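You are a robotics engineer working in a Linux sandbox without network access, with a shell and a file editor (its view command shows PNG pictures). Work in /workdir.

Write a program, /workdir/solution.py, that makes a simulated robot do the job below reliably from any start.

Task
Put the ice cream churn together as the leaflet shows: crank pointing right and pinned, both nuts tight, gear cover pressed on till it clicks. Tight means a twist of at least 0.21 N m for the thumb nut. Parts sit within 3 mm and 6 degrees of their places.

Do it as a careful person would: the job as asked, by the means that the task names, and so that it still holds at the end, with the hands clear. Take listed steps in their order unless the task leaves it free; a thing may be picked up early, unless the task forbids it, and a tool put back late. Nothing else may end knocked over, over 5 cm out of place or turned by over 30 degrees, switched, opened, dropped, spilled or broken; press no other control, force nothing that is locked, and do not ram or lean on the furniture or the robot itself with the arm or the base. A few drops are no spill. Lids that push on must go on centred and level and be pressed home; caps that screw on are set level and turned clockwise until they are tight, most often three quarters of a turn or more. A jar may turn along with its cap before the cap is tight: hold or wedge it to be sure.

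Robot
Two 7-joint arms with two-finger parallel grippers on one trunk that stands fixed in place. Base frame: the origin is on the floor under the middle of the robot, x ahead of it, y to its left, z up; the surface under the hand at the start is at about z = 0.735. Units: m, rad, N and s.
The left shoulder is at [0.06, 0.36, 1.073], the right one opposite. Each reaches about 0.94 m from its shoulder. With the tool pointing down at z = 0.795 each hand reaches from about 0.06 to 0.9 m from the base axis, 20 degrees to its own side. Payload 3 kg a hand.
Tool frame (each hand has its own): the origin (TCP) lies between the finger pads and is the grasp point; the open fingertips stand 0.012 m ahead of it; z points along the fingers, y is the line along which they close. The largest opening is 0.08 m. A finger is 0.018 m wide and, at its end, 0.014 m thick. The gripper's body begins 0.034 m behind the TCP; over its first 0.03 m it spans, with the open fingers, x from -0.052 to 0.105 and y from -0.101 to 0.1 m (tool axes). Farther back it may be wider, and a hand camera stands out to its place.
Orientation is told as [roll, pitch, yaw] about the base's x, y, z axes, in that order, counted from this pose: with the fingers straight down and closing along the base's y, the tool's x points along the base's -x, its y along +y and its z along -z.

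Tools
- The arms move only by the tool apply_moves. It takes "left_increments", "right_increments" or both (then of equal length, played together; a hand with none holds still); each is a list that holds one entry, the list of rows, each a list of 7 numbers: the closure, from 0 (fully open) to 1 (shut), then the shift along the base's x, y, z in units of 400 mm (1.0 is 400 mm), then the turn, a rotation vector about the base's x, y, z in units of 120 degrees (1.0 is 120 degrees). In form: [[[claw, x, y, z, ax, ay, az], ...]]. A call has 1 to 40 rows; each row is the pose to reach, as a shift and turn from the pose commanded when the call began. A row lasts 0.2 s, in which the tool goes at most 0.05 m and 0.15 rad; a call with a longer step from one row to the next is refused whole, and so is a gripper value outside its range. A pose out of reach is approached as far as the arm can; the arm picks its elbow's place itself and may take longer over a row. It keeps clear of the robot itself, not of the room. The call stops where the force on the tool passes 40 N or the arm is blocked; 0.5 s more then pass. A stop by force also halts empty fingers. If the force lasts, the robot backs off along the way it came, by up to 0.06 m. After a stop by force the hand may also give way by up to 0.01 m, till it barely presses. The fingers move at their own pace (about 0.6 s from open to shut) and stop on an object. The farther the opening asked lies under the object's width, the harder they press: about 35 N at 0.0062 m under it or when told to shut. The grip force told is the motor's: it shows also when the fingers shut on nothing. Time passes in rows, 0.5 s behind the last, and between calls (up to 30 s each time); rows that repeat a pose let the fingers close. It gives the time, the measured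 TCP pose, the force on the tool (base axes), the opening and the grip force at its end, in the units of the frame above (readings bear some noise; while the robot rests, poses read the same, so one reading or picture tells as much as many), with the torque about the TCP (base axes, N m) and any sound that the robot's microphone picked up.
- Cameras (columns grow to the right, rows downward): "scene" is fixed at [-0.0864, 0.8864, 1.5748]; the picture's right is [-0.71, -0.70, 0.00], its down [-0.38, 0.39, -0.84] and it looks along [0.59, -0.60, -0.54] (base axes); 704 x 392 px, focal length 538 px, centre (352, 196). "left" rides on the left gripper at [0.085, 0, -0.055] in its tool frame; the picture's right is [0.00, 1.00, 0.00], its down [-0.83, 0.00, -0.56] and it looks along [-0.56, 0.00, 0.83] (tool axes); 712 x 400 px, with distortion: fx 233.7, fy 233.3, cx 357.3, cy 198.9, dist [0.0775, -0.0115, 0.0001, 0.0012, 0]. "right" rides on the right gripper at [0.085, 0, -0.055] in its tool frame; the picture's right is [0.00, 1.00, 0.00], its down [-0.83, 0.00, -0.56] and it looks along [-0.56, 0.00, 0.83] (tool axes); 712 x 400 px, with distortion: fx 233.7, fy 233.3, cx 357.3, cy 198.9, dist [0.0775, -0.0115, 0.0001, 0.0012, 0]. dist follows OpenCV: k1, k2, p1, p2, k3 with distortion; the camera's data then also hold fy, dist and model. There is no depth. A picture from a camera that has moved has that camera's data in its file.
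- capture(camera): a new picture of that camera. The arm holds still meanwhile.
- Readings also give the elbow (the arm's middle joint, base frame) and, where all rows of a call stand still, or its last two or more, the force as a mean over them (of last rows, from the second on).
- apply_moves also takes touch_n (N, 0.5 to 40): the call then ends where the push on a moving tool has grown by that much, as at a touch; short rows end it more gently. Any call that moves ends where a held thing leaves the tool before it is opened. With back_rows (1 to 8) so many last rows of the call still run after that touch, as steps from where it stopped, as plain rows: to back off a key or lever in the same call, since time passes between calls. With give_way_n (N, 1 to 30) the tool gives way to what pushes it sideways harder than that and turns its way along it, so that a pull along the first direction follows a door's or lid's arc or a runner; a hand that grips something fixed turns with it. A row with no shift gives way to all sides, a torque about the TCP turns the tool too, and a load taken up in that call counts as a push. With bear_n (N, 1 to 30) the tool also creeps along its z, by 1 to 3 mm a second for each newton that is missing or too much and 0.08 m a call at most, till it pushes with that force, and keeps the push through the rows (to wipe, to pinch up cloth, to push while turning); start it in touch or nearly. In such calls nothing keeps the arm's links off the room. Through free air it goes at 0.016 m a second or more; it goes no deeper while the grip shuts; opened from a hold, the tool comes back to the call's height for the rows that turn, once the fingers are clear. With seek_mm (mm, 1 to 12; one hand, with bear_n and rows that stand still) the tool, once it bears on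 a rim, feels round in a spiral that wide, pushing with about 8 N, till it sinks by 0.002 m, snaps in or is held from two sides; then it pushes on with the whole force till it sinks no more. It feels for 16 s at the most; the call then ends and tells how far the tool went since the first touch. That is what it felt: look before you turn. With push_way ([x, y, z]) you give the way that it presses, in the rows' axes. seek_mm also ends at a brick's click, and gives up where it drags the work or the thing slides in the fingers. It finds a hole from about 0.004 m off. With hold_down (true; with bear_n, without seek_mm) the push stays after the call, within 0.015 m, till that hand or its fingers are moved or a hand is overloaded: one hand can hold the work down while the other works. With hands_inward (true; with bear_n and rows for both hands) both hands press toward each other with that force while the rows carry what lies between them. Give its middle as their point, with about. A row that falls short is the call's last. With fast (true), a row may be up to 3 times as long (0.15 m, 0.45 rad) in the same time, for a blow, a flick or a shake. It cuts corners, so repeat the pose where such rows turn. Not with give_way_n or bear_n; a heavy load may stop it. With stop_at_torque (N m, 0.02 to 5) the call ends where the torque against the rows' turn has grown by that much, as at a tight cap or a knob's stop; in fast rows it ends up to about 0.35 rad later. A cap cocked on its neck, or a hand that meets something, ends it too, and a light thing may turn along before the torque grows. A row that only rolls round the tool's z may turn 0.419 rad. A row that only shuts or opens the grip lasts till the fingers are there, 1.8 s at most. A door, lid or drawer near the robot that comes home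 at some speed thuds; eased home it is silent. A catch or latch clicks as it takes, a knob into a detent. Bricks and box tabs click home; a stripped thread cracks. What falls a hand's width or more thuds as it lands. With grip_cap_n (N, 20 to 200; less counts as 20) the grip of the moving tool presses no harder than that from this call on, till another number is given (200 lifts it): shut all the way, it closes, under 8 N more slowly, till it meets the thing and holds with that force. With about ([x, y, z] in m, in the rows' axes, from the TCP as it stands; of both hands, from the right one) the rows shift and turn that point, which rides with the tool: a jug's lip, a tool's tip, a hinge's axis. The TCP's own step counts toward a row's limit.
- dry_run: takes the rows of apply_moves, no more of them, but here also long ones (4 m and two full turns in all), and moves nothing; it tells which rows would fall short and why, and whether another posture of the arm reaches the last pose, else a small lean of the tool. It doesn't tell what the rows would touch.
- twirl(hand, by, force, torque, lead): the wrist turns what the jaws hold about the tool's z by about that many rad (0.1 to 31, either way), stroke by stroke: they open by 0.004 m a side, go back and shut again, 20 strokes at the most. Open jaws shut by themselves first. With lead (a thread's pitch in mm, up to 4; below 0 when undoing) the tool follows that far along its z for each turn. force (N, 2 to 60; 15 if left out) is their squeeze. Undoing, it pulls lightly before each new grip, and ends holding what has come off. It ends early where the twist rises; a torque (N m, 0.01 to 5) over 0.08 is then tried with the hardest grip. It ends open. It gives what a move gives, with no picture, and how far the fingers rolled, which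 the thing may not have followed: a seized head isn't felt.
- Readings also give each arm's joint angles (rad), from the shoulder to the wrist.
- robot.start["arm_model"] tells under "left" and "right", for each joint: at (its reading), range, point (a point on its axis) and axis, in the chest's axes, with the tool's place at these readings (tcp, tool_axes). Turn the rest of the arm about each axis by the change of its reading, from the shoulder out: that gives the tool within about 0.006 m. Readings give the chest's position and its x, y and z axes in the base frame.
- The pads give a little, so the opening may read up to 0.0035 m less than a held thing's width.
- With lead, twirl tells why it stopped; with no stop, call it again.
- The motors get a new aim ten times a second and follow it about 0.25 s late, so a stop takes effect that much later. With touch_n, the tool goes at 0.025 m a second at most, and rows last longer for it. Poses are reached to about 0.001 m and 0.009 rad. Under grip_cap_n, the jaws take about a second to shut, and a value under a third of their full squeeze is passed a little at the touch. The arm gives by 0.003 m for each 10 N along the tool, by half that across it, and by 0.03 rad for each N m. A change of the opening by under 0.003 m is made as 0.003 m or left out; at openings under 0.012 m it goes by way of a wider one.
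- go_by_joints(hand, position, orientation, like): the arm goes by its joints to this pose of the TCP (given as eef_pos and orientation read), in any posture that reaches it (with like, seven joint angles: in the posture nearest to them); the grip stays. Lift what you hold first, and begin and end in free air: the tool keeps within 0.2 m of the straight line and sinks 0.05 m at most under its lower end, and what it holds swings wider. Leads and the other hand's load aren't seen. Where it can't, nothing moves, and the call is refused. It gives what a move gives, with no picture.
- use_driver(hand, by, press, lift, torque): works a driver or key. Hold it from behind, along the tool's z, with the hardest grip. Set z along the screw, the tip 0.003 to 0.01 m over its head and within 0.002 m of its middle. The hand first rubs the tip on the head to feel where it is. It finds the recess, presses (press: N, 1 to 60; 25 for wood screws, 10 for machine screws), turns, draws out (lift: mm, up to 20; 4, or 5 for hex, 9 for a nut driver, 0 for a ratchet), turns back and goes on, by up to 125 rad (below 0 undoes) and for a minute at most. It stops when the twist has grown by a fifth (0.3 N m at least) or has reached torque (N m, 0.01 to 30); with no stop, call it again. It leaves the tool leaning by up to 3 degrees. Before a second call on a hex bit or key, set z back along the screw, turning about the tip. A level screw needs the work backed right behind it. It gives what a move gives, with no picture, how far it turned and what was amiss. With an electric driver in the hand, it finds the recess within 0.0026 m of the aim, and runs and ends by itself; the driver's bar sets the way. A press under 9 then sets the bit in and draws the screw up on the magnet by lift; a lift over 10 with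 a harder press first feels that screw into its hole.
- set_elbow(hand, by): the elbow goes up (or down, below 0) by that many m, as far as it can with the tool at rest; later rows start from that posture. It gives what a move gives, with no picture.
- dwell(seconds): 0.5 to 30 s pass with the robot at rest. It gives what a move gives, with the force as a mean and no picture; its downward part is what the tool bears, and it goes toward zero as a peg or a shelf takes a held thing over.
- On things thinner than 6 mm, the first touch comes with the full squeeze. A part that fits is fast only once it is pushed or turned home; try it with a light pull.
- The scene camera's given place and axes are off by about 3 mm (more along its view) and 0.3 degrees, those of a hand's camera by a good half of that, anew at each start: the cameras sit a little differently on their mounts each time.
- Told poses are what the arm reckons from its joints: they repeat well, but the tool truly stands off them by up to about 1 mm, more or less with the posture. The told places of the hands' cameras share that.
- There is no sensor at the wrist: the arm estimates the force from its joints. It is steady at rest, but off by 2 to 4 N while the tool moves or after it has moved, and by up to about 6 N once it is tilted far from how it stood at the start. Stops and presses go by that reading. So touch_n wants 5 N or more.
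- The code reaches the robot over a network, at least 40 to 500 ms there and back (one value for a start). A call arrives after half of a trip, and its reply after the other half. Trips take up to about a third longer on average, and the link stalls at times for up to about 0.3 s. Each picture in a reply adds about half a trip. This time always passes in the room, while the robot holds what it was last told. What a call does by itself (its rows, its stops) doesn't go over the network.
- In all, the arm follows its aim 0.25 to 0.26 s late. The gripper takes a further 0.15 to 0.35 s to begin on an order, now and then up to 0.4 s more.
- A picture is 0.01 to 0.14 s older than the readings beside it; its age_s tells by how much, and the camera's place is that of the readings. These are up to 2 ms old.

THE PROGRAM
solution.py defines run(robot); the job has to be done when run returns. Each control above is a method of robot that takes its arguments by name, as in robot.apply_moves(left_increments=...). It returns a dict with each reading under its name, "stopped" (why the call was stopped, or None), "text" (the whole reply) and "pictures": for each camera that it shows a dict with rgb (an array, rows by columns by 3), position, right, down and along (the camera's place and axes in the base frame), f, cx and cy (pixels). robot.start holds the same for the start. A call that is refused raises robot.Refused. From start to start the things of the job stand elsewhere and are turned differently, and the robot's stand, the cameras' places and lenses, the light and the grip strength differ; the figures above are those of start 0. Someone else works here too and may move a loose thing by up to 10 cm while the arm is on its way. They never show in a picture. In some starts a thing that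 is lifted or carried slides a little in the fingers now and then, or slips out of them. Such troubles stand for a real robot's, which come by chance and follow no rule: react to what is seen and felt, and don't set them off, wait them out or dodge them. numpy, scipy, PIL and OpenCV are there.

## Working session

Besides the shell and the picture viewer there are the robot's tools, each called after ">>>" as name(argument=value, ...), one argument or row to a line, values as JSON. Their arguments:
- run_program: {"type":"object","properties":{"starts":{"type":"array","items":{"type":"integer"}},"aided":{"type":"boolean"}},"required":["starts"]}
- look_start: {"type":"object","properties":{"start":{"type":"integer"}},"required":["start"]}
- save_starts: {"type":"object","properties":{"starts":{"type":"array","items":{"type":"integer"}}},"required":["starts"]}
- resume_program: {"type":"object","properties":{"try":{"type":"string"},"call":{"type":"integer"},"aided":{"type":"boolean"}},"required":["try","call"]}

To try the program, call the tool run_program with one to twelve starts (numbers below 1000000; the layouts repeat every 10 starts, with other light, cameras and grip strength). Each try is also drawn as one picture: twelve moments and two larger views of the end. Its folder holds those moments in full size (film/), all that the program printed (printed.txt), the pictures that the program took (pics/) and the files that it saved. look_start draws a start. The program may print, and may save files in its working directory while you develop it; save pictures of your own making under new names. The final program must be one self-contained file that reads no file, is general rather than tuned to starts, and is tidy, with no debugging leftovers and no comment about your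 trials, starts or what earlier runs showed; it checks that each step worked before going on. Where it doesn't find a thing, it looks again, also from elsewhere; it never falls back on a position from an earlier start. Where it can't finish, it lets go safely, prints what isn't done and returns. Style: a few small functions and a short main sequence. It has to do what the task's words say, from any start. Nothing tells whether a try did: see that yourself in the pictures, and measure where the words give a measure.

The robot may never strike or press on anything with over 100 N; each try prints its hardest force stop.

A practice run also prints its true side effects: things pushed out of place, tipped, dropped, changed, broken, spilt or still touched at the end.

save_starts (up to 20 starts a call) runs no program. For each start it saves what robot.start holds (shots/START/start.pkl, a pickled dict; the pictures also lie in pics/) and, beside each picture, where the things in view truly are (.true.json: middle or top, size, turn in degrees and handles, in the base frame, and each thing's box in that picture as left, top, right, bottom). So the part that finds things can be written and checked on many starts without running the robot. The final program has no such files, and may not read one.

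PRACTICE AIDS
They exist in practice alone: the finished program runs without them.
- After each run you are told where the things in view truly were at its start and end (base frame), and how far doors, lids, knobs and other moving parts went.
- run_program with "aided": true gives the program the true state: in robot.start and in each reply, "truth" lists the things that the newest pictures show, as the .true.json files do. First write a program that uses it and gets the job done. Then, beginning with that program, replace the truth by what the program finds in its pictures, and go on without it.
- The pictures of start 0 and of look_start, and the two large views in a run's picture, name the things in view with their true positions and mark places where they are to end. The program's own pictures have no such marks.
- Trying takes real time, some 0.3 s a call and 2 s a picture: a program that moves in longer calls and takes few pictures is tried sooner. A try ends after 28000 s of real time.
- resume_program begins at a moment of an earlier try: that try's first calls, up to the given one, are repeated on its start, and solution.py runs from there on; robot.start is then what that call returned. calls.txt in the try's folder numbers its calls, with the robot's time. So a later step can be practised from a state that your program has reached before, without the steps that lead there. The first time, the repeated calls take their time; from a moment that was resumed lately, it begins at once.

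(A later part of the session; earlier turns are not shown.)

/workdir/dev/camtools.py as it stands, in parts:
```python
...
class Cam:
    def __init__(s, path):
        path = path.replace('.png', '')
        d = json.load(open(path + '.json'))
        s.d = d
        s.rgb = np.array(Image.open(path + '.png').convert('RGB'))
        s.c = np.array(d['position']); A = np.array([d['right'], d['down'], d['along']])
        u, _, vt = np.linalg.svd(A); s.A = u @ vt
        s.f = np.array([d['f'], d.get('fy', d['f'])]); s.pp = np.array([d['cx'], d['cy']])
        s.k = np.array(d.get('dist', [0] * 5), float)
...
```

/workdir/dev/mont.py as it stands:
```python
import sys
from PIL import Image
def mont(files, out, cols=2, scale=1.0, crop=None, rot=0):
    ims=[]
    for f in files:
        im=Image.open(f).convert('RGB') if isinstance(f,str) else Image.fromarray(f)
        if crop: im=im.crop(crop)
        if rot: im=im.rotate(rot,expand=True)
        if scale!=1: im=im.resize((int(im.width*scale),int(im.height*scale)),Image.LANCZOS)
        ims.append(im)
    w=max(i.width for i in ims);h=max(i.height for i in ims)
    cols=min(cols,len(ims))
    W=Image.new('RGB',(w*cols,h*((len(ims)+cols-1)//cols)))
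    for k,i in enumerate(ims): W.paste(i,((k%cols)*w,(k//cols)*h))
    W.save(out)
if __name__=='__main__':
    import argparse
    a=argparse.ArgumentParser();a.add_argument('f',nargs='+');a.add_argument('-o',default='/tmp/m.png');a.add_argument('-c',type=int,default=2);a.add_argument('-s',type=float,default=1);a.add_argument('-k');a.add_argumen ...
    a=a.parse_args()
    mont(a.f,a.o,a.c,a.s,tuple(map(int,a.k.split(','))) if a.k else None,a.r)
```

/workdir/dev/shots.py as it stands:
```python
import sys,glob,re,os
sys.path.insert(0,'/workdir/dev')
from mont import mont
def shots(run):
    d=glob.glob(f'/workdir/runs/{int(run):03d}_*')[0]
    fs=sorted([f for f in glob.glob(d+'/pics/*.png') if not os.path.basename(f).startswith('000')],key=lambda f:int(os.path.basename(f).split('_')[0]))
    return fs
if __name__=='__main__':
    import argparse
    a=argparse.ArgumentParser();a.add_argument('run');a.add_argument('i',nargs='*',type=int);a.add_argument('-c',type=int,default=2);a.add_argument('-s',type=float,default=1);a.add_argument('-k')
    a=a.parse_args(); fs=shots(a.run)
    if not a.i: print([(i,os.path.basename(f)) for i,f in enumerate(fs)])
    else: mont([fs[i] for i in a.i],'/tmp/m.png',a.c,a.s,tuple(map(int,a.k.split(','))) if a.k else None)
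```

View /tmp/m.png

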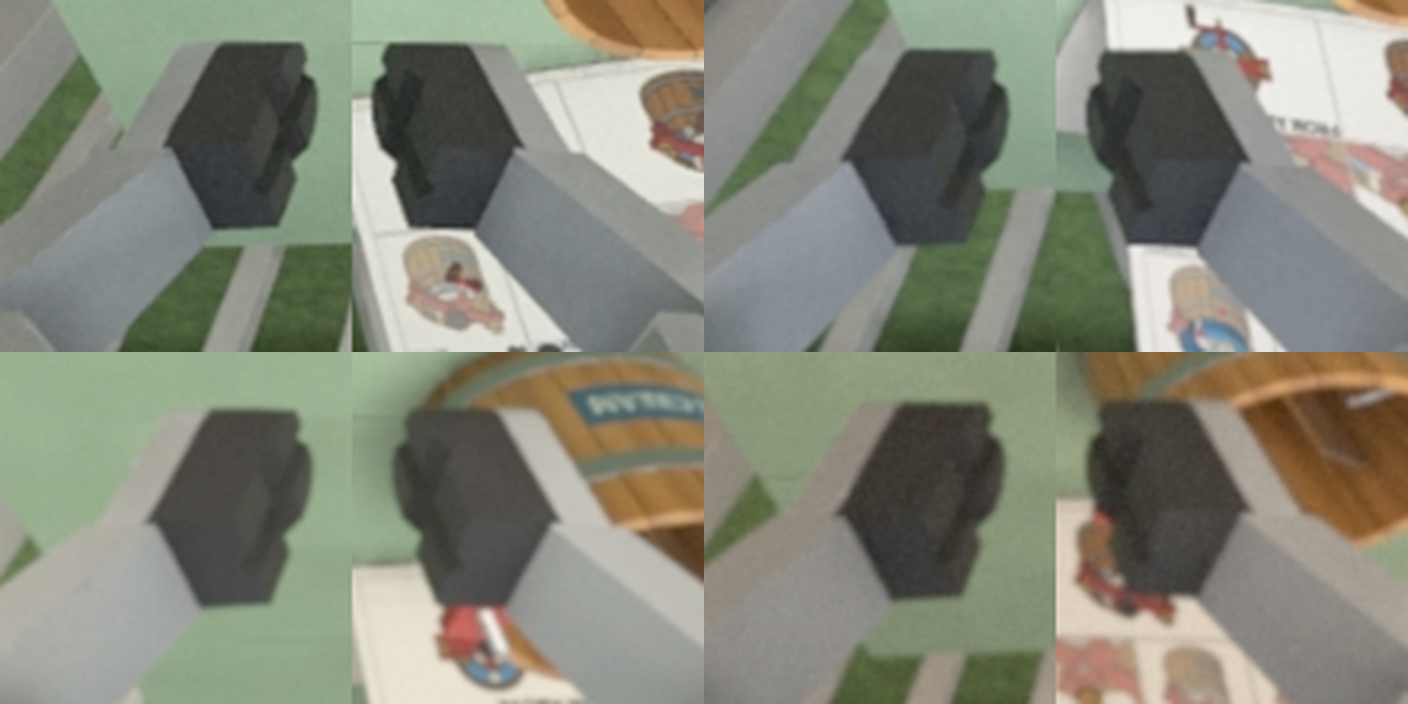

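```bash
mkdir -p /workdir/src && cd /workdir && cat > src/a_geom.py <<'EOF'
"""Puts the ice cream churn together in the order of its leaflet. Units: mm, degrees and N."""
from dataclasses import dataclass, field
from functools import cached_property

import cv2
import numpy as np
from scipy.ndimage import gaussian_filter1d
from scipy.spatial.transform import Rotation

TABLE = 735.0
UP = np.array([0.0, 0.0, 1.0])


# ---------------------------------------------------------------- geometry

def pose(x=0.0, y=0.0, z=0.0, yaw=0.0, pitch=0.0, roll=0.0):
    T = np.eye(4)
    T[:3, :3] = Rotation.from_euler('xyz', [roll, pitch, yaw], degrees=True).as_matrix()
    T[:3, 3] = x, y, z
    return T


def inv(T):
    return np.linalg.inv(T)


def moved(T, points):
    return np.asarray(points, float) @ T[:3, :3].T + T[:3, 3]


def unit(v):
    return v / (np.linalg.norm(v, axis=-1, keepdims=True) + 1e-12)


def wrap(angle, period=360):
    return (angle + period / 2) % period - period / 2


def yaw_of(T):
    return np.degrees(np.arctan2(-T[0, 1], T[1, 1]))


def line(a, b, step):
    """Points on a segment, each with its direction."""
    a, b = np.array(a, float), np.array(b, float)
    n = max(1, round(np.linalg.norm(b - a) / step))
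    return np.c_[a + np.outer((np.arange(n) + 0.5) / n, b - a), np.tile(unit(b - a), (n, 1))]


class Box:
    def __init__(self, colour, x, y, z, at=pose()):
        self.colour, self.at = colour, at
        self.low, self.high = np.array([x, y, z], float).T

    def distance(self, p):
        return np.maximum(self.low - p, p - self.high).max(axis=-1)

    def edges(self, step, eye):
        corners = [np.where([i & 1, i & 2, i & 4], self.high, self.low) for i in range(8)]
        return [line(corners[i], corners[i | bit], step) for i in range(8) for bit in (1, 2, 4) if not i & bit]


class Tube:
    """A cylinder or tube round z, or the sector of it within `arc` degrees of x."""

    def __init__(self, colour, inner, outer, z, at=pose(), arc=180):
        self.colour, self.at, self.arc, self.z = colour, at, np.radians(arc), z
        self.radii = [inner, outer] if inner else [outer]
        self.low, self.high = np.array([-outer, -outer, z[0]], float), np.array([outer, outer, z[1]], float)

    def distance(self, p):
        r = np.hypot(p[..., 0], p[..., 1])
        d = np.maximum(r - self.radii[-1], np.maximum(self.z[0] - p[..., 2], p[..., 2] - self.z[1]))
        if len(self.radii) > 1:
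            d = np.maximum(d, self.radii[0] - r)
        if self.arc < np.pi:
            d = np.maximum(d, np.abs(p[..., 1]) * np.cos(self.arc) - p[..., 0] * np.sin(self.arc))
        return d

    def edges(self, step, eye):
        def at(r, a, z):
            return np.stack([r * np.cos(a), r * np.sin(a), z + 0 * a], -1)
        found, ends = [], [-self.arc, self.arc] if self.arc < np.pi else []
        for r in self.radii:
            n = max(12, round(2 * self.arc * r / step))
            a = self.arc * (2 * (np.arange(n) + 0.5) / n - 1)
            found += [np.c_[at(r, a, z), at(1, a + np.pi / 2, 0)] for z in self.z]
            found += [line(at(r, a, self.z[0]), at(r, a, self.z[1]), step) for a in ends]
        found += [line(at(self.radii[0], a, z), at(self.radii[-1], a, z), step) for a in ends for z in self.z]
        r, away = self.radii[-1], np.hypot(eye[0], eye[1])
        for side in (-1, 1) if away > r else ():
            a = np.arctan2(eye[1], eye[0]) + side * np.arccos(r / away)
            if np.cos(a) >= np.cos(self.arc):
                found.append(line(at(r, a, self.z[0]), at(r, a, self.z[1]), step) * [1, 1, 1, 2, 2, 2])
        return found


class Shape:
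    """A union of solids, less those without a colour."""

    def __init__(self, *solids):
        self.solids = [s for s in solids if s.colour]
        self.holes = [s for s in solids if not s.colour]
        corners = np.vstack([moved(s.at, [np.where([i & 1, i & 2, i & 4], s.high, s.low) for i in range(8)])
                             for s in self.solids])
        self.low, self.high = corners.min(axis=0), corners.max(axis=0)
        self.step = np.clip(np.linalg.norm(self.high - self.low) / 70, 1.2, 3.0)

    @staticmethod
    def distances(solids, p):
        return [s.distance((p - s.at[:3, 3]) @ s.at[:3, :3]) for s in solids]

    def distance(self, p):
        d = np.min(self.distances(self.solids, p), axis=0)
        return np.maximum(d, -np.min(self.distances(self.holes, p), axis=0)) if self.holes else d

    def colours(self, p):
        return np.array([s.colour for s in self.solids])[np.argmin(self.distances(self.solids, p), axis=0)]

    def edges(self, eye):
        """Points and directions of the creases, and of the outlines as seen from `eye`."""
        points, ways = [], []
        for s in self.solids + self.holes:
            e = np.vstack(s.edges(self.step, moved(inv(s.at), eye)))
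            points.append(moved(s.at, e[:, :3]))
            ways.append(e[:, 3:] @ s.at[:3, :3].T)
        points, ways = np.vstack(points), np.vstack(ways)
        outline, ways = np.linalg.norm(ways, axis=1) > 1.5, unit(ways)
        u = unit(np.cross(ways, [0.31, 0.17, 0.93]))
        a = np.arange(16)[:, None, None] * np.pi / 8
        filled = (self.distance(points + 0.6 * (u * np.cos(a) + np.cross(ways, u) * np.sin(a))) < 0).sum(axis=0)
        keep = (filled > 1) & (filled < 15) & (outline | (np.abs(filled - 8) > 2))
        return points[keep], ways[keep]

    def hides(self, points, eye):
        way, t = unit(eye - points), np.full(len(points), 0.7)
        hidden, live = np.zeros(len(points), bool), np.arange(len(points))
        end = np.linalg.norm(eye - points, axis=1)
        for _ in range(45):
            d = self.distance(points[live] + way[live] * t[live, None])
            hidden[live] = d < -0.15
            t[live] += np.maximum(d, 0.8)
            live = live[~hidden[live] & (t[live] < end[live])]
            if not len(live):
                break
        return hidden

    @cached_property
    def skin(self):
        """Points on the surface and their normals."""
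        step = 1.5 * self.step
        axes = [np.arange(a - step / 3, b + step, step) for a, b in zip(self.low, self.high)]
        p = np.stack(np.meshgrid(*axes), -1).reshape(-1, 3)
        p = p[np.abs(self.distance(p)) < 0.7 * step]
        for _ in range(3):
            normal = unit(np.stack([self.distance(p + e) - self.distance(p - e) for e in 0.05 * np.eye(3)], -1))
            p = p - normal * self.distance(p)[:, None]
        keep = np.abs(self.distance(p)) < 0.1
        return p[keep], normal[keep]
EOF
cat > src/b_see.py <<'EOF'


# ---------------------------------------------------------------- pictures

class View:
    """A picture with its camera's pose; `fix` corrects the camera's seat on the hand."""

    def __init__(self, picture, fix=pose(), hand=None, width=80.0):
        self.image = picture['rgb'].astype(np.float32)
        u, _, vt = np.linalg.svd(np.array([picture['right'], picture['down'], picture['along']]).T)
        told = pose(*1000 * np.array(picture['position']))
        told[:3, :3] = u @ vt
        self.pose, self.hand, self.width = told @ fix, hand, width
        self.eye = self.pose[:3, 3]
        self.focal = np.array([picture['f'], picture.get('fy', picture['f'])])
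        self.centre = np.array([picture['cx'], picture['cy']]) + PIXEL_SHIFT
        self.dist = picture.get('dist', np.zeros(5))

    def project(self, points):
        q = (points - self.eye) @ self.pose[:3, :3]
        x, y = (np.clip(q[..., i] / np.maximum(q[..., 2], 1), -1.7, 1.7) for i in (0, 1))
        k1, k2, p1, p2, k3 = self.dist
        r2 = x * x + y * y
        gain = 1 + r2 * (k1 + r2 * (k2 + r2 * k3))
        return self.centre + self.focal * np.stack([x * gain + 2 * p1 * x * y + p2 * (r2 + 2 * x * x),
                                                    y * gain + 2 * p2 * x * y + p1 * (r2 + 2 * y * y)], -1)

    def inside(self, uv, margin=4):
        return ((uv > margin) & (uv < np.array(self.image.shape[1::-1]) - 1 - margin)).all(axis=-1)

    def sees(self, points, things):
        """Which of the points are in the picture, and behind none of the (shape, pose) pairs."""
        seen = self.inside(self.project(points))
        for shape, T in things:
            eye, p = moved(inv(T), self.eye), moved(inv(T), points)
            middle, way = (shape.low + shape.high) / 2, unit(p - eye)
            near = np.linalg.norm(np.cross(middle - eye, way), axis=1) < np.linalg.norm(shape.high - middle)
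            if (seen & near).any():
                seen[seen & near] = ~shape.hides(p[seen & near], eye)
        return seen

    def steps(self, uv, normal, reach):
        """The clearest steps of colour along each normal: their offsets in pixels and weights from 0 to 1."""
        s = np.arange(-reach - 2, reach + 2.1, 0.5)
        along = normal[:, None, ::-1] * [1, -1]
        grids = [(uv[:, None] + s[:, None] * normal[:, None] + t * along).astype(np.float32) for t in (-1.2, 0, 1.2)]
        colour = sum(cv2.remap(self.image, g, None, cv2.INTER_LINEAR, borderMode=cv2.BORDER_REPLICATE) for g in grids) / 3
        slope = 2 * np.linalg.norm(gaussian_filter1d(colour, 1.2, axis=1, order=1), axis=2)
        a, b, c = slope[:, :-2], slope[:, 1:-1], slope[:, 2:]
        contrast = b / (colour[:, 1:-1].mean(axis=2) + 40)
        weight = np.where((b > a) & (b >= c), contrast ** 2 / (contrast ** 2 + 0.06 ** 2), 0)
        offset = s[1:-1] + 0.25 * (a - c) / np.minimum(a - 2 * b + c, -1e-6)
        best = np.argsort(-weight, axis=1)[:, :2 + reach // 2]
        return np.take_along_axis(offset, best, 1).clip(-99, 99), np.take_along_axis(weight, best, 1)


PIXEL_SHIFT = -0.5


def nudge(T, change, frame):
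    """T shifted along and turned about the axes of `frame`."""
    step = pose(*change[:3])
    step[:3, :3] = Rotation.from_rotvec(change[3:], degrees=True).as_matrix()
    return frame @ step @ inv(frame) @ T


def measure(view, points, ways, frame, reach):
    """Steps near the projected edges, and how a nudge would move each edge along its normal."""
    uv = view.project(points)
    along = view.project(points + 0.1 * ways) - uv
    normal = unit(along)[:, ::-1] * [1, -1]
    slopes = [((view.project(moved(nudge(pose(), e, frame), points)) - uv) * normal).sum(axis=1) / 0.01
              for e in 0.01 * np.eye(6)]
    return (*view.steps(uv, normal, reach), np.stack(slopes, 1))


def match(offset, weight, shift, sigma):
    """For each edge point, the fit of the step that suits a shift best, and its offset."""
    fits = weight * np.exp(-0.5 * ((offset - shift[..., None]) / sigma) ** 2)
    best = fits.argmax(axis=-1)[..., None]
    return np.take_along_axis(fits, best, -1)[..., 0], np.take_along_axis(offset + 0 * fits, best, -1)[..., 0]


def fit(shape, T, views, spread, others=(), frame=None):
    """Fits a shape's edges to the views, within `spread` along and about the axes of `frame`.

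    Returns the pose and the share of its edges that the pictures bear out.
    """
    spread, total, quality = np.array(spread, float), np.zeros(6), 0.0
    frame = pose(*T[:3, 3]) if frame is None else frame
    for wide in (True, False):
        found = []
        for view in views:
            points, ways = shape.edges(moved(inv(T), view.eye))
            points, ways = moved(T, points), ways @ T[:3, :3].T
            seen = view.sees(points, [(shape, T), *others, *view.fingers()])
            seen &= np.linalg.norm(np.cross(ways, unit(points - view.eye)), axis=1) > 0.25
            if seen.sum() > 5:
                found.append(measure(view, points[seen], ways[seen], frame, 16 if wide else 4))
        if not found:
            return T, 0.0
        offset, weight, slopes = (np.concatenate(x) for x in zip(*found))
        slopes, change = slopes * spread, np.zeros(6)
        if wide:
            tries = np.random.default_rng(0).normal(size=(1200, 6)) * np.linspace(0, 1.3, 1200)[:, None]
            few = slice(None, None, 1 + len(offset) // 250)
            scores = match(offset[few], weight[few], tries @ slopes[few].T, 1.6)[0].sum(axis=1)
            starts = tries[np.argsort(-scores)[:8]]
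        best = -1
        for start in starts if wide else [change]:
            for sigma in (2, 2, 1.5, 1.5, 1.2, 1, 1, 0.8, 0.8, 0.8) if wide else (1,) * 3 + (0.8,) * 8:
                fits, target = match(offset, weight, slopes @ start, sigma)
                start = np.linalg.solve(slopes.T * fits @ slopes + 4 * np.eye(6), slopes.T * fits @ target - 4 * total)
            if fits.mean() > best:
                best, change = fits.mean(), start
        T, total, quality = nudge(T, change * spread, frame), total + change, best
    return T, quality
EOF
cat > dev/shapes0.py <<'EOF'
# parametrised shapes for measuring
def AX(y, z): return pose(0, y, z, pitch=90)
D = dict(
 tub=dict(ri=78, ro=85.5, h=116, fl=13, ring_i=41, ring_o=44, ring_h=25, fin_a=29, fin_i=45, fin_h=82.7, fin_t=1.5, ear_i=80, ear_o=110, ear_w=25, ear_lo=116, ear_hi=126, stud=97, stud_r=4, stud_h=148, hoop=86.5, h1=18, h2=30, h3=84, h4=96),
 can=dict(ri=36, ro=38, h=98),
 dasher=dict(r=4.5, sq=3.5, sq_lo=106, h=128, R=33.5, t=1.5, top=84, bw=6, b1=6, m0=39, m1=45, b2=78),
 lid=dict(R=42, t=10, rb=13, h=22, hole=7),
 pack=dict(ri=48, ro=74, a=55, h=96, cr=11, cx=61, ch=110),
 frame=dict(L=111, w=16, t=8, pad=84, pw=26, hole=97, hr=4.8, ro=23, ri=19.5, ch=19, floor=8, cr=6, hw=11, hh=20, h0=-70, h1=-21, b0=23, b1=47.5, s0=-107.5, sw=6, sz=10, px=-97, pr=2.8),
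 nut=dict(R=13.3, h=18, r=4.5),
 gear=dict(R=16, t=6, r=9, h=26, sq=4),
 cover=dict(R=23, h=25),
 crank=dict(R=12, x0=-14, x1=0, sq=6.5, L=72, ax0=-11, ax1=-3, aw=6, hr=11, hx0=-62, hx1=-20, nr=8, nx1=0, z=12),
 pin=dict(R=7.5, lo=18, h=36, r=2.2),
 holder=dict(R=16.5, t=3, r=11, h=18),
)
def build(name, d):
    d = type('D', (), d)
    if name == 'tub':
        return Shape(Tube('wood', d.ri, d.ro, (0, d.h)), Tube('wood', 0, d.ri + 1, (0, d.fl)), Tube('steel', d.ring_i, d.ring_o, (0, d.ring_h)),
            *[Box('steel', (d.fin_i, d.ri + 1), (-d.fin_t, d.fin_t), (0, d.fin_h), pose(yaw=a + s * d.fin_a)) for a in (90, -90) for s in (1, -1)],
            *[Box('red', (-d.ear_w, d.ear_w), (d.ear_i, d.ear_o), (d.ear_lo, d.ear_hi), pose(yaw=a)) for a in (0, 180)],
            *[Tube('steel', 0, d.stud_r, (d.ear_hi - 2, d.stud_h), pose(y=s * d.stud)) for s in (1, -1)])
    if name == 'can': return Shape(Tube('steel', d.ri, d.ro, (0, d.h)), Tube('steel', 0, d.ro, (0, 3)))
    if name == 'dasher':
        return Shape(Tube('steel', 0, d.r, (0, d.sq_lo)), Box('steel', (-d.sq, d.sq), (-d.sq, d.sq), (d.sq_lo, d.h)),
            *[Box('white', (-d.R, d.R), (-d.t, d.t), z, pose(yaw=a)) for a in (0, 90) for z in ((0, d.b1), (d.m0, d.m1), (d.b2, d.top))],
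            *[Box('white', (d.R - d.bw, d.R), (-d.t, d.t), (0, d.top), pose(yaw=a)) for a in (0, 90, 180, 270)])
    if name == 'lid': return Shape(Tube('white', d.hole, d.R, (0, d.t)), Tube('white', d.hole, d.rb, (0, d.h)))
    if name == 'pack': return Shape(Tube('blue', d.ri, d.ro, (0, d.h), pose(-61), d.a), Tube('white', 0, d.cr, (d.h - 2, d.ch), pose(d.cx - 61)))
    if name == 'frame':
        return Shape(Box('red', (-d.w, d.w), (-d.L, d.L), (0, d.t)), *[Box('red', (-d.pw, d.pw), (d.pad, d.L), (0, d.t), pose(yaw=a)) for a in (0, 180)],
            Tube('red', d.ri, d.ro, (0, d.ch)), Tube('red', 0, d.ro, (0, d.floor)), Box('red', (d.h0, d.h1), (-d.hw, d.hw), (0, d.hh)), Box('red', (d.b0, d.b1), (-d.hw, d.hw), (0, d.hh)),
            Box('steel', (d.s0, d.h0 + 1), (-d.sw, d.sw), (d.sz - d.sw, d.sz + d.sw)),
            *[Tube(None, 0, r, (-1, 30), pose(x, y)) for x, y, r in ((0, d.hole, d.hr), (0, -d.hole, d.hr), (0, 0, d.cr), (d.px, 0, d.pr))])
    if name == 'nut': return Shape(Tube('brass', d.r, d.R, (0, d.h)))
    if name == 'gear': return Shape(Tube('brass', 0, d.R, (0, d.t)), Tube('brass', 0, d.r, (0, d.h)), Box(None, (-d.sq, d.sq), (-d.sq, d.sq), (-1, 40)))
    if name == 'cover': return Shape(Tube('black', 0, d.R, (0, d.h)))
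    if name == 'crank':
        return Shape(Tube('red', 0, d.R, (d.x0, d.x1), AX(0, d.z)), Box('red', (d.ax0, d.ax1), (-d.L, 0), (d.z - d.aw, d.z + d.aw)),
            Tube('wood', 0, d.hr, (d.hx0, d.hx1), AX(-d.L, d.z)), Tube('wood', 0, d.nr, (d.hx1 - 1, d.nx1), AX(-d.L, d.z)), Box(None, (-30, 10), (-d.sq, d.sq), (d.z - d.sq, d.z + d.sq)))
    if name == 'pin': return Shape(Tube('brass', 0, d.R, (d.lo, d.h)), Tube('steel', 0, d.r, (1, d.lo + 1)))
    if name == 'holder': return Shape(Tube('wood', 0, d.R, (0, d.t)), Tube('wood', 0, d.r, (0, d.h)))
def hand_fingers(width):
    return Shape(*[Box('black', (-11, 11), (width / 2 - 1, width / 2 + out), z, pose(yaw=a)) for a in (0, 180) for out, z in ((16, (-12, 13)), (22, (-24, -10)), (29, (-40, -20)))],
                 Box('white', (-22, 22), (-102, 102), (-110, -34)))
View.fingers = lambda s: [] if s.hand is None else [(hand_fingers(s.width), s.hand)]
EOF
cat > dev/vt.py <<'EOF'
import sys, json, glob, time
sys.path.insert(0,'/workdir/dev')
from PIL import Image
from mont import mont
for f in ['src/a_geom.py','src/b_see.py','dev/shapes0.py']: exec(open('/workdir/'+f).read())
np.set_printoptions(precision=2,suppress=True,linewidth=200)
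MOUNT=np.eye(4); MOUNT[:3,:3]=np.array([[0,1,0],[-0.8268,0,-0.5625],[-0.5625,0,0.8268]]).T; MOUNT[:3,3]=[85,0,-55]
def load(path,fix=pose(),width=80):
    path=path.replace('.png','')
    d=json.load(open(path+'.json')); d['rgb']=np.array(Image.open(path+'.png').convert('RGB'))
    v=View(d,fix,None,width); v.d=d; v.path=path
    if 'scene' not in path: v.hand=v.pose@inv(fix)@inv(MOUNT)
    return v
def overlay(view,things,S=4,margin=15,others=(),box=None,maxw=700):
    pts=[]
    for shape,T in things:
        p,w=shape.edges(moved(inv(T),view.eye)); p=moved(T,p)
        pts.append(view.project(p[view.sees(p,list(things)+list(others)+view.fingers())]))
    uv=np.vstack(pts); H,W=view.image.shape[:2]
    if len(uv)==0: return np.zeros((10,10,3),np.uint8)
    x0,y0=np.maximum(uv.min(0)-margin,0).astype(int); x1,y1=np.minimum(uv.max(0)+margin,[W,H]).astype(int)
    if box: x0,y0,x1,y1=box
    S=min(S,maxw/max(x1-x0,y1-y0))
    im=cv2.resize(view.image[y0:y1,x0:x1],None,fx=S,fy=S,interpolation=cv2.INTER_CUBIC).clip(0,255).astype(np.uint8)
    for u in (uv-[x0,y0]+0.5)*S-0.5: cv2.circle(im,tuple(np.round(u*16).astype(int)),14,(255,0,255),-1,cv2.LINE_AA,4)
    return im
EOF
cat > dev/t2.py <<'EOF'
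from vt import *
d='/workdir/runs/005_start8/pics/'; e='/workdir/runs/007_start0/pics/'
from shots import shots
s7=shots(7)
jobs=[('dasher',pose(856,410,735,-14),[d+'057_left',d+'070_left',d+'050_left']),('dasher',pose(842,416,735,-2),[s7[13]]),
('pack',pose(772+10,439,735,-3),[d+'060_left',d+'070_left',d+'064_left']),('crank',pose(756+31,-77+36,735,0),[d+'029_right',d+'031_right']),]
ims=[]
for name,T,fs in jobs:
    sh=build(name,D[name]); vs=[load(f) for f in fs]
    t=time.time(); T2,q=fit(sh,T,vs,[3,3,0,0,0,3]); print(name,T2[:3,3],yaw_of(T2),q,time.time()-t)
    ims+=[overlay(v,[(sh,T2)],maxw=460) for v in vs]
mont(ims,'/tmp/m.png',3)
EOF
cd dev; python3 t2.py
```

```text
dasher [855.25 409.34 735.  ] -14.279438489217043 0.3712093826164431 0.3525075912475586
dasher [844.54 415.26 735.  ] -2.3822402143489083 0.35762628847145966 0.1217033863067627
pack [782.62 438.35 735.  ] -2.7014118051216 0.45210692658806806 0.07003927230834961
crank [785.37 -40.39 735.  ] 0.09229716611577243 0.4458480706574041 0.06714296340942383
```

View /tmp/m.png

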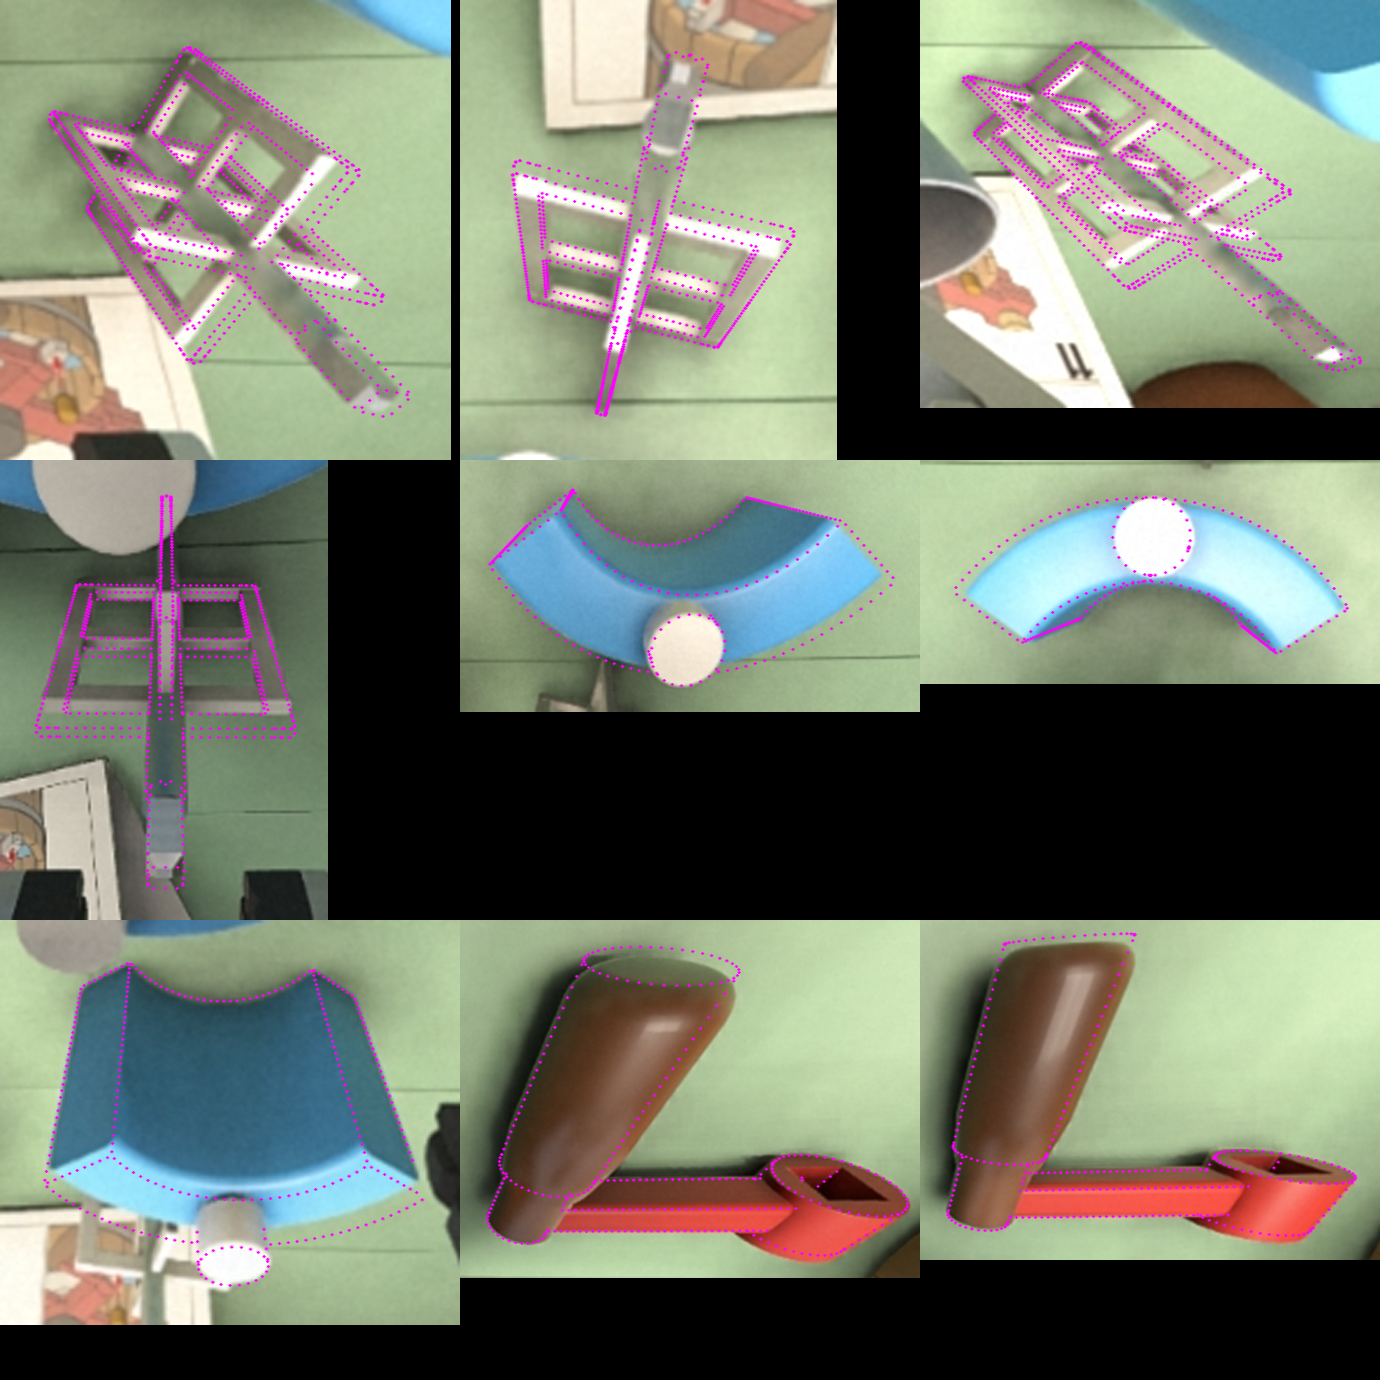

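>>> save_starts(
  starts=[20,21,22,23,24,25,26,27,28,29,30,31,32,33,34,35,36,37,38,39],
)

```text
shots/20: start.pkl, pics/000_scene.true.json, pics/000_right.true.json, pics/000_left.true.json
shots/21: start.pkl, pics/000_scene.true.json, pics/000_right.true.json, pics/000_left.true.json
shots/22: start.pkl, pics/000_scene.true.json, pics/000_right.true.json, pics/000_left.true.json
shots/23: start.pkl, pics/000_scene.true.json, pics/000_right.true.json, pics/000_left.true.json
shots/24: start.pkl, pics/000_scene.true.json, pics/000_right.true.json, pics/000_left.true.json
shots/25: start.pkl, pics/000_scene.true.json, pics/000_right.true.json, pics/000_left.true.json
shots/26: start.pkl, pics/000_scene.true.json, pics/000_right.true.json, pics/000_left.true.json
shots/27: start.pkl, pics/000_scene.true.json, pics/000_right.true.json, pics/000_left.true.json
shots/28: start.pkl, pics/000_scene.true.json, pics/000_right.true.json, pics/000_left.true.json
shots/29: start.pkl, pics/000_scene.true.json, pics/000_right.true.json, pics/000_left.true.json
shots/30: start.pkl, pics/000_scene.true.json, pics/000_right.true.json, pics/000_left.true.json
shots/31: start.pkl, pics/000_scene.true.json, pics/000_right.true.json, pics/000_left.true.json
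shots/32: start.pkl, pics/000_scene.true.json, pics/000_right.true.json, pics/000_left.true.json
shots/33: start.pkl, pics/000_scene.true.json, pics/000_right.true.json, pics/000_left.true.json
shots/34: start.pkl, pics/000_scene.true.json, pics/000_right.true.json, pics/000_left.true.json
shots/35: start.pkl, pics/000_scene.true.json, pics/000_right.true.json, pics/000_left.true.json
shots/36: start.pkl, pics/000_scene.true.json, pics/000_right.true.json, pics/000_left.true.json
shots/37: start.pkl, pics/000_scene.true.json, pics/000_right.true.json, pics/000_left.true.json
shots/38: start.pkl, pics/000_scene.true.json, pics/000_right.true.json, pics/000_left.true.json
shots/39: start.pkl, pics/000_scene.true.json, pics/000_right.true.json, pics/000_left.true.json
```

```bash
cd /workdir/dev; cat > t3.py <<'EOF'
from vt import *
from scipy.optimize import least_squares
# pad outline: corners in tool frame (right pad), a..e
C0=np.array([[9,43.5,9.5],[9,50.5,9.5],[9,50.5,-9],[-9,50.5,-9],[-9,43.5,-9]],float)
class Pads:
    low=np.zeros(3);high=np.ones(3)
    def __init__(s,C): s.C=C
    def lines(s): return [line(a+(b-a)*.1,b+(a-b)*.1,0.7) for C in (s.C,s.C*[1,-1,1]) for a,b in zip(C,C[1:])]
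    def edges(s,eye):
        e=np.vstack(s.lines()); return e[:,:3],e[:,3:]
    def hides(s,p,e): return np.zeros(len(p),bool)
vs=[]
import os
for s in range(200):
    if not os.path.exists(f'/workdir/shots/{s}'): continue
    for c in ('left','right'):
        v=load(f'/workdir/shots/{s}/pics/000_{c}'); v.H=v.hand; v.hand=None; vs.append(v)
if __name__=='__main__':
  C=C0.copy()
  for it in range(5):
    P=Pads(C); R=[];res=[];Q=[]
    for v in vs:
        T,q=fit(P,v.H,[v],[2,2,2,0,0,0],frame=v.H); R.append((inv(v.H)@T)[:3,3]);Q.append(q); v.T=T
        rr=[]
        for l in P.lines():
            o,w,_=measure(v,moved(T,l[:,:3]),l[:,3:]@T[:3,:3].T,T,4)
            f,t=match(o,w,np.zeros(len(o)),2.5); x=np.linspace(-1,1,len(o))
            uv=v.project(moved(T,l[:,:3])); n=unit(v.project(moved(T,l[:,:3]+0.1*l[:,3:]))-uv)[:,::-1]*[1,-1]
            rr.append((uv+n*t[:,None],f))
        res.append(rr)
    R=np.array(R); print('mean',R.mean(0),'std',R.std(0),'q',np.mean(Q),np.min(Q))
    def r(x):
        Cx=x.reshape(5,3); out=[(Cx-C0).ravel()*0.3]
        for v,rr,d in zip(vs,res,R):
            T=v.H@pose(*(d-R.mean(0))); k=0
            for CC in (Cx,Cx*[1,-1,1]):
                U=v.project(moved(T,CC))
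                for a,b in zip(U,U[1:]):
                    n=unit(b-a)[::-1]*[1,-1]; out.append(((rr[k][0]-a)@n)*rr[k][1]); k+=1
        return np.concatenate(out)
    s=least_squares(r,C.ravel(),loss='soft_l1',f_scale=0.3); C=s.x.reshape(5,3); print(C.tolist() if it==4 else '',np.sqrt(np.mean(s.fun**2)))
  print(np.round(C,2).tolist())
  P=Pads(C)
  mont([overlay(v,[(P,v.T)],S=3) for v in vs[:8]],'/tmp/m.png',2)
EOF
python3 t3.py
```

```text
mean [-0.51 -0.25  3.86] std [1.68 1.47 2.21] q 0.5974285643891551 0.37757953575531444
 0.67022494948113
mean [-1.16 -0.02  1.91] std [1.35 0.88 1.67] q 0.7089035830480455 0.44833812956143504
 0.3602049217427201
mean [-0.23  0.02  0.1 ] std [1.31 1.   1.66] q 0.7539199129674722 0.33921566479215365
 0.4542520472814355
mean [ 0.74  0.02 -0.02] std [1.37 0.98 1.64] q 0.7220056264179225 0.43745810952450626
 0.46520147110070226
mean [-0.14  0.02 -0.02] std [1.28 0.97 1.63] q 0.7637818674027435 0.4656431676556709
[[8.208300406079573, 49.70686651742769, 9.739314777851723], [7.835116870132947, 50.07591297479107, -4.862556482293661], [6.227285146676441, 50.299938941616475, -3.259248681988909], [-11.816951185145134, 50.284930092604974, -3.248948990294246], [-10.945667181099578, 46.74298989370598, -9.832211873814133]] 0.3863257614055298
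[[8.21, 49.71, 9.74], [7.84, 50.08, -4.86], [6.23, 50.3, -3.26], [-11.82, 50.28, -3.25], [-10.95, 46.74, -9.83]]
```

View /tmp/m.png

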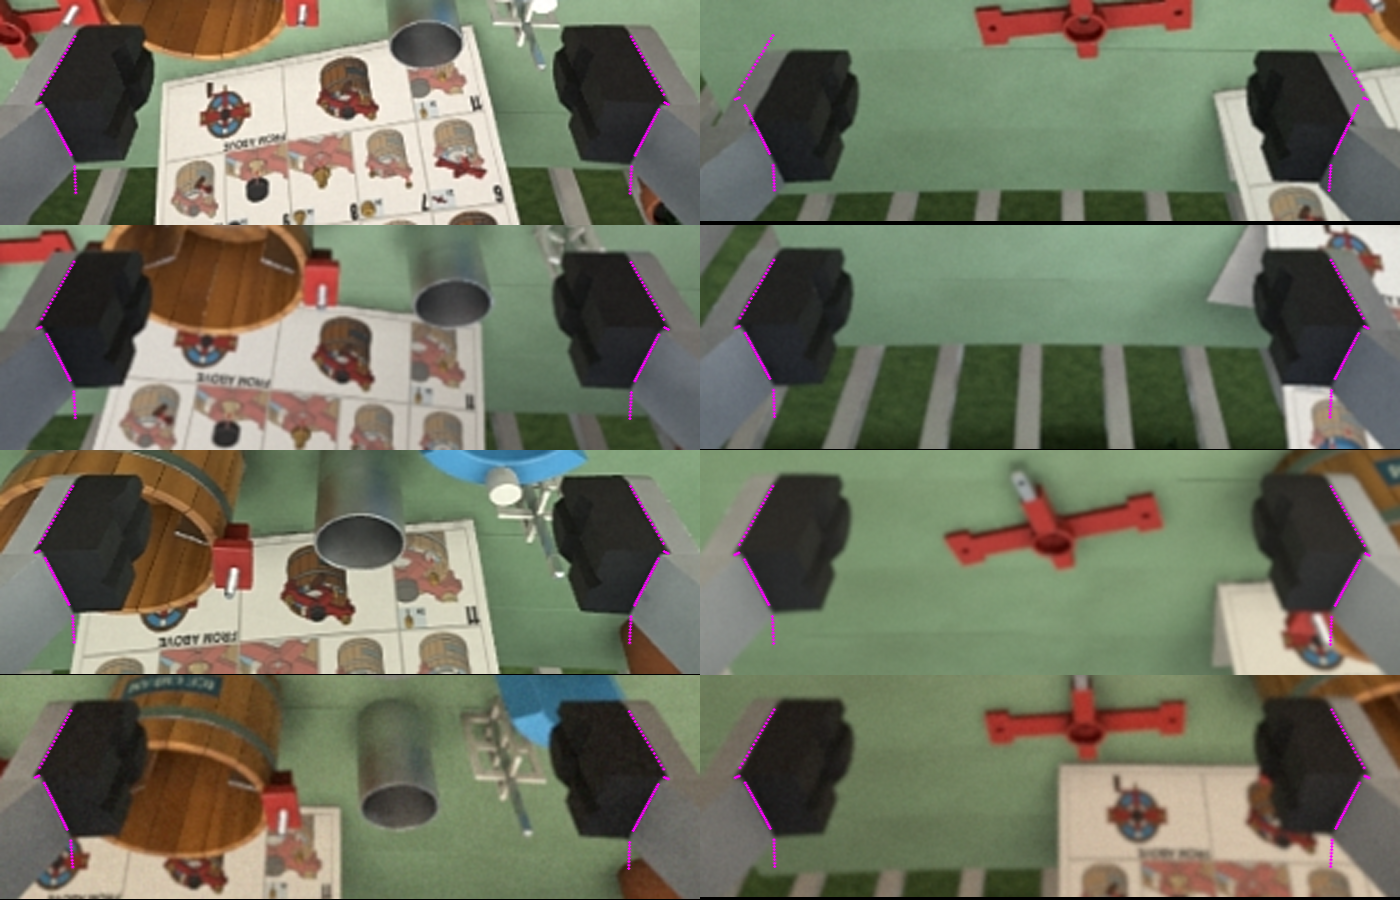

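```bash
cd /workdir; ls; ls dev src runs
```

```text
dev
pics
runs
shots
solution.py
src
start0
dev:
base0.py
base1.py
camtools.py
mont.py
shapes0.py
shots.py
t1.py
t2.py
t3.py
tail.sh
vt.py

runs:
002_start1
003_start8
004_start8
005_start8
006_start2
007_start0
008_start0
008_start1
008_start10
008_start2

src:
a_geom.py
b_see.py
```

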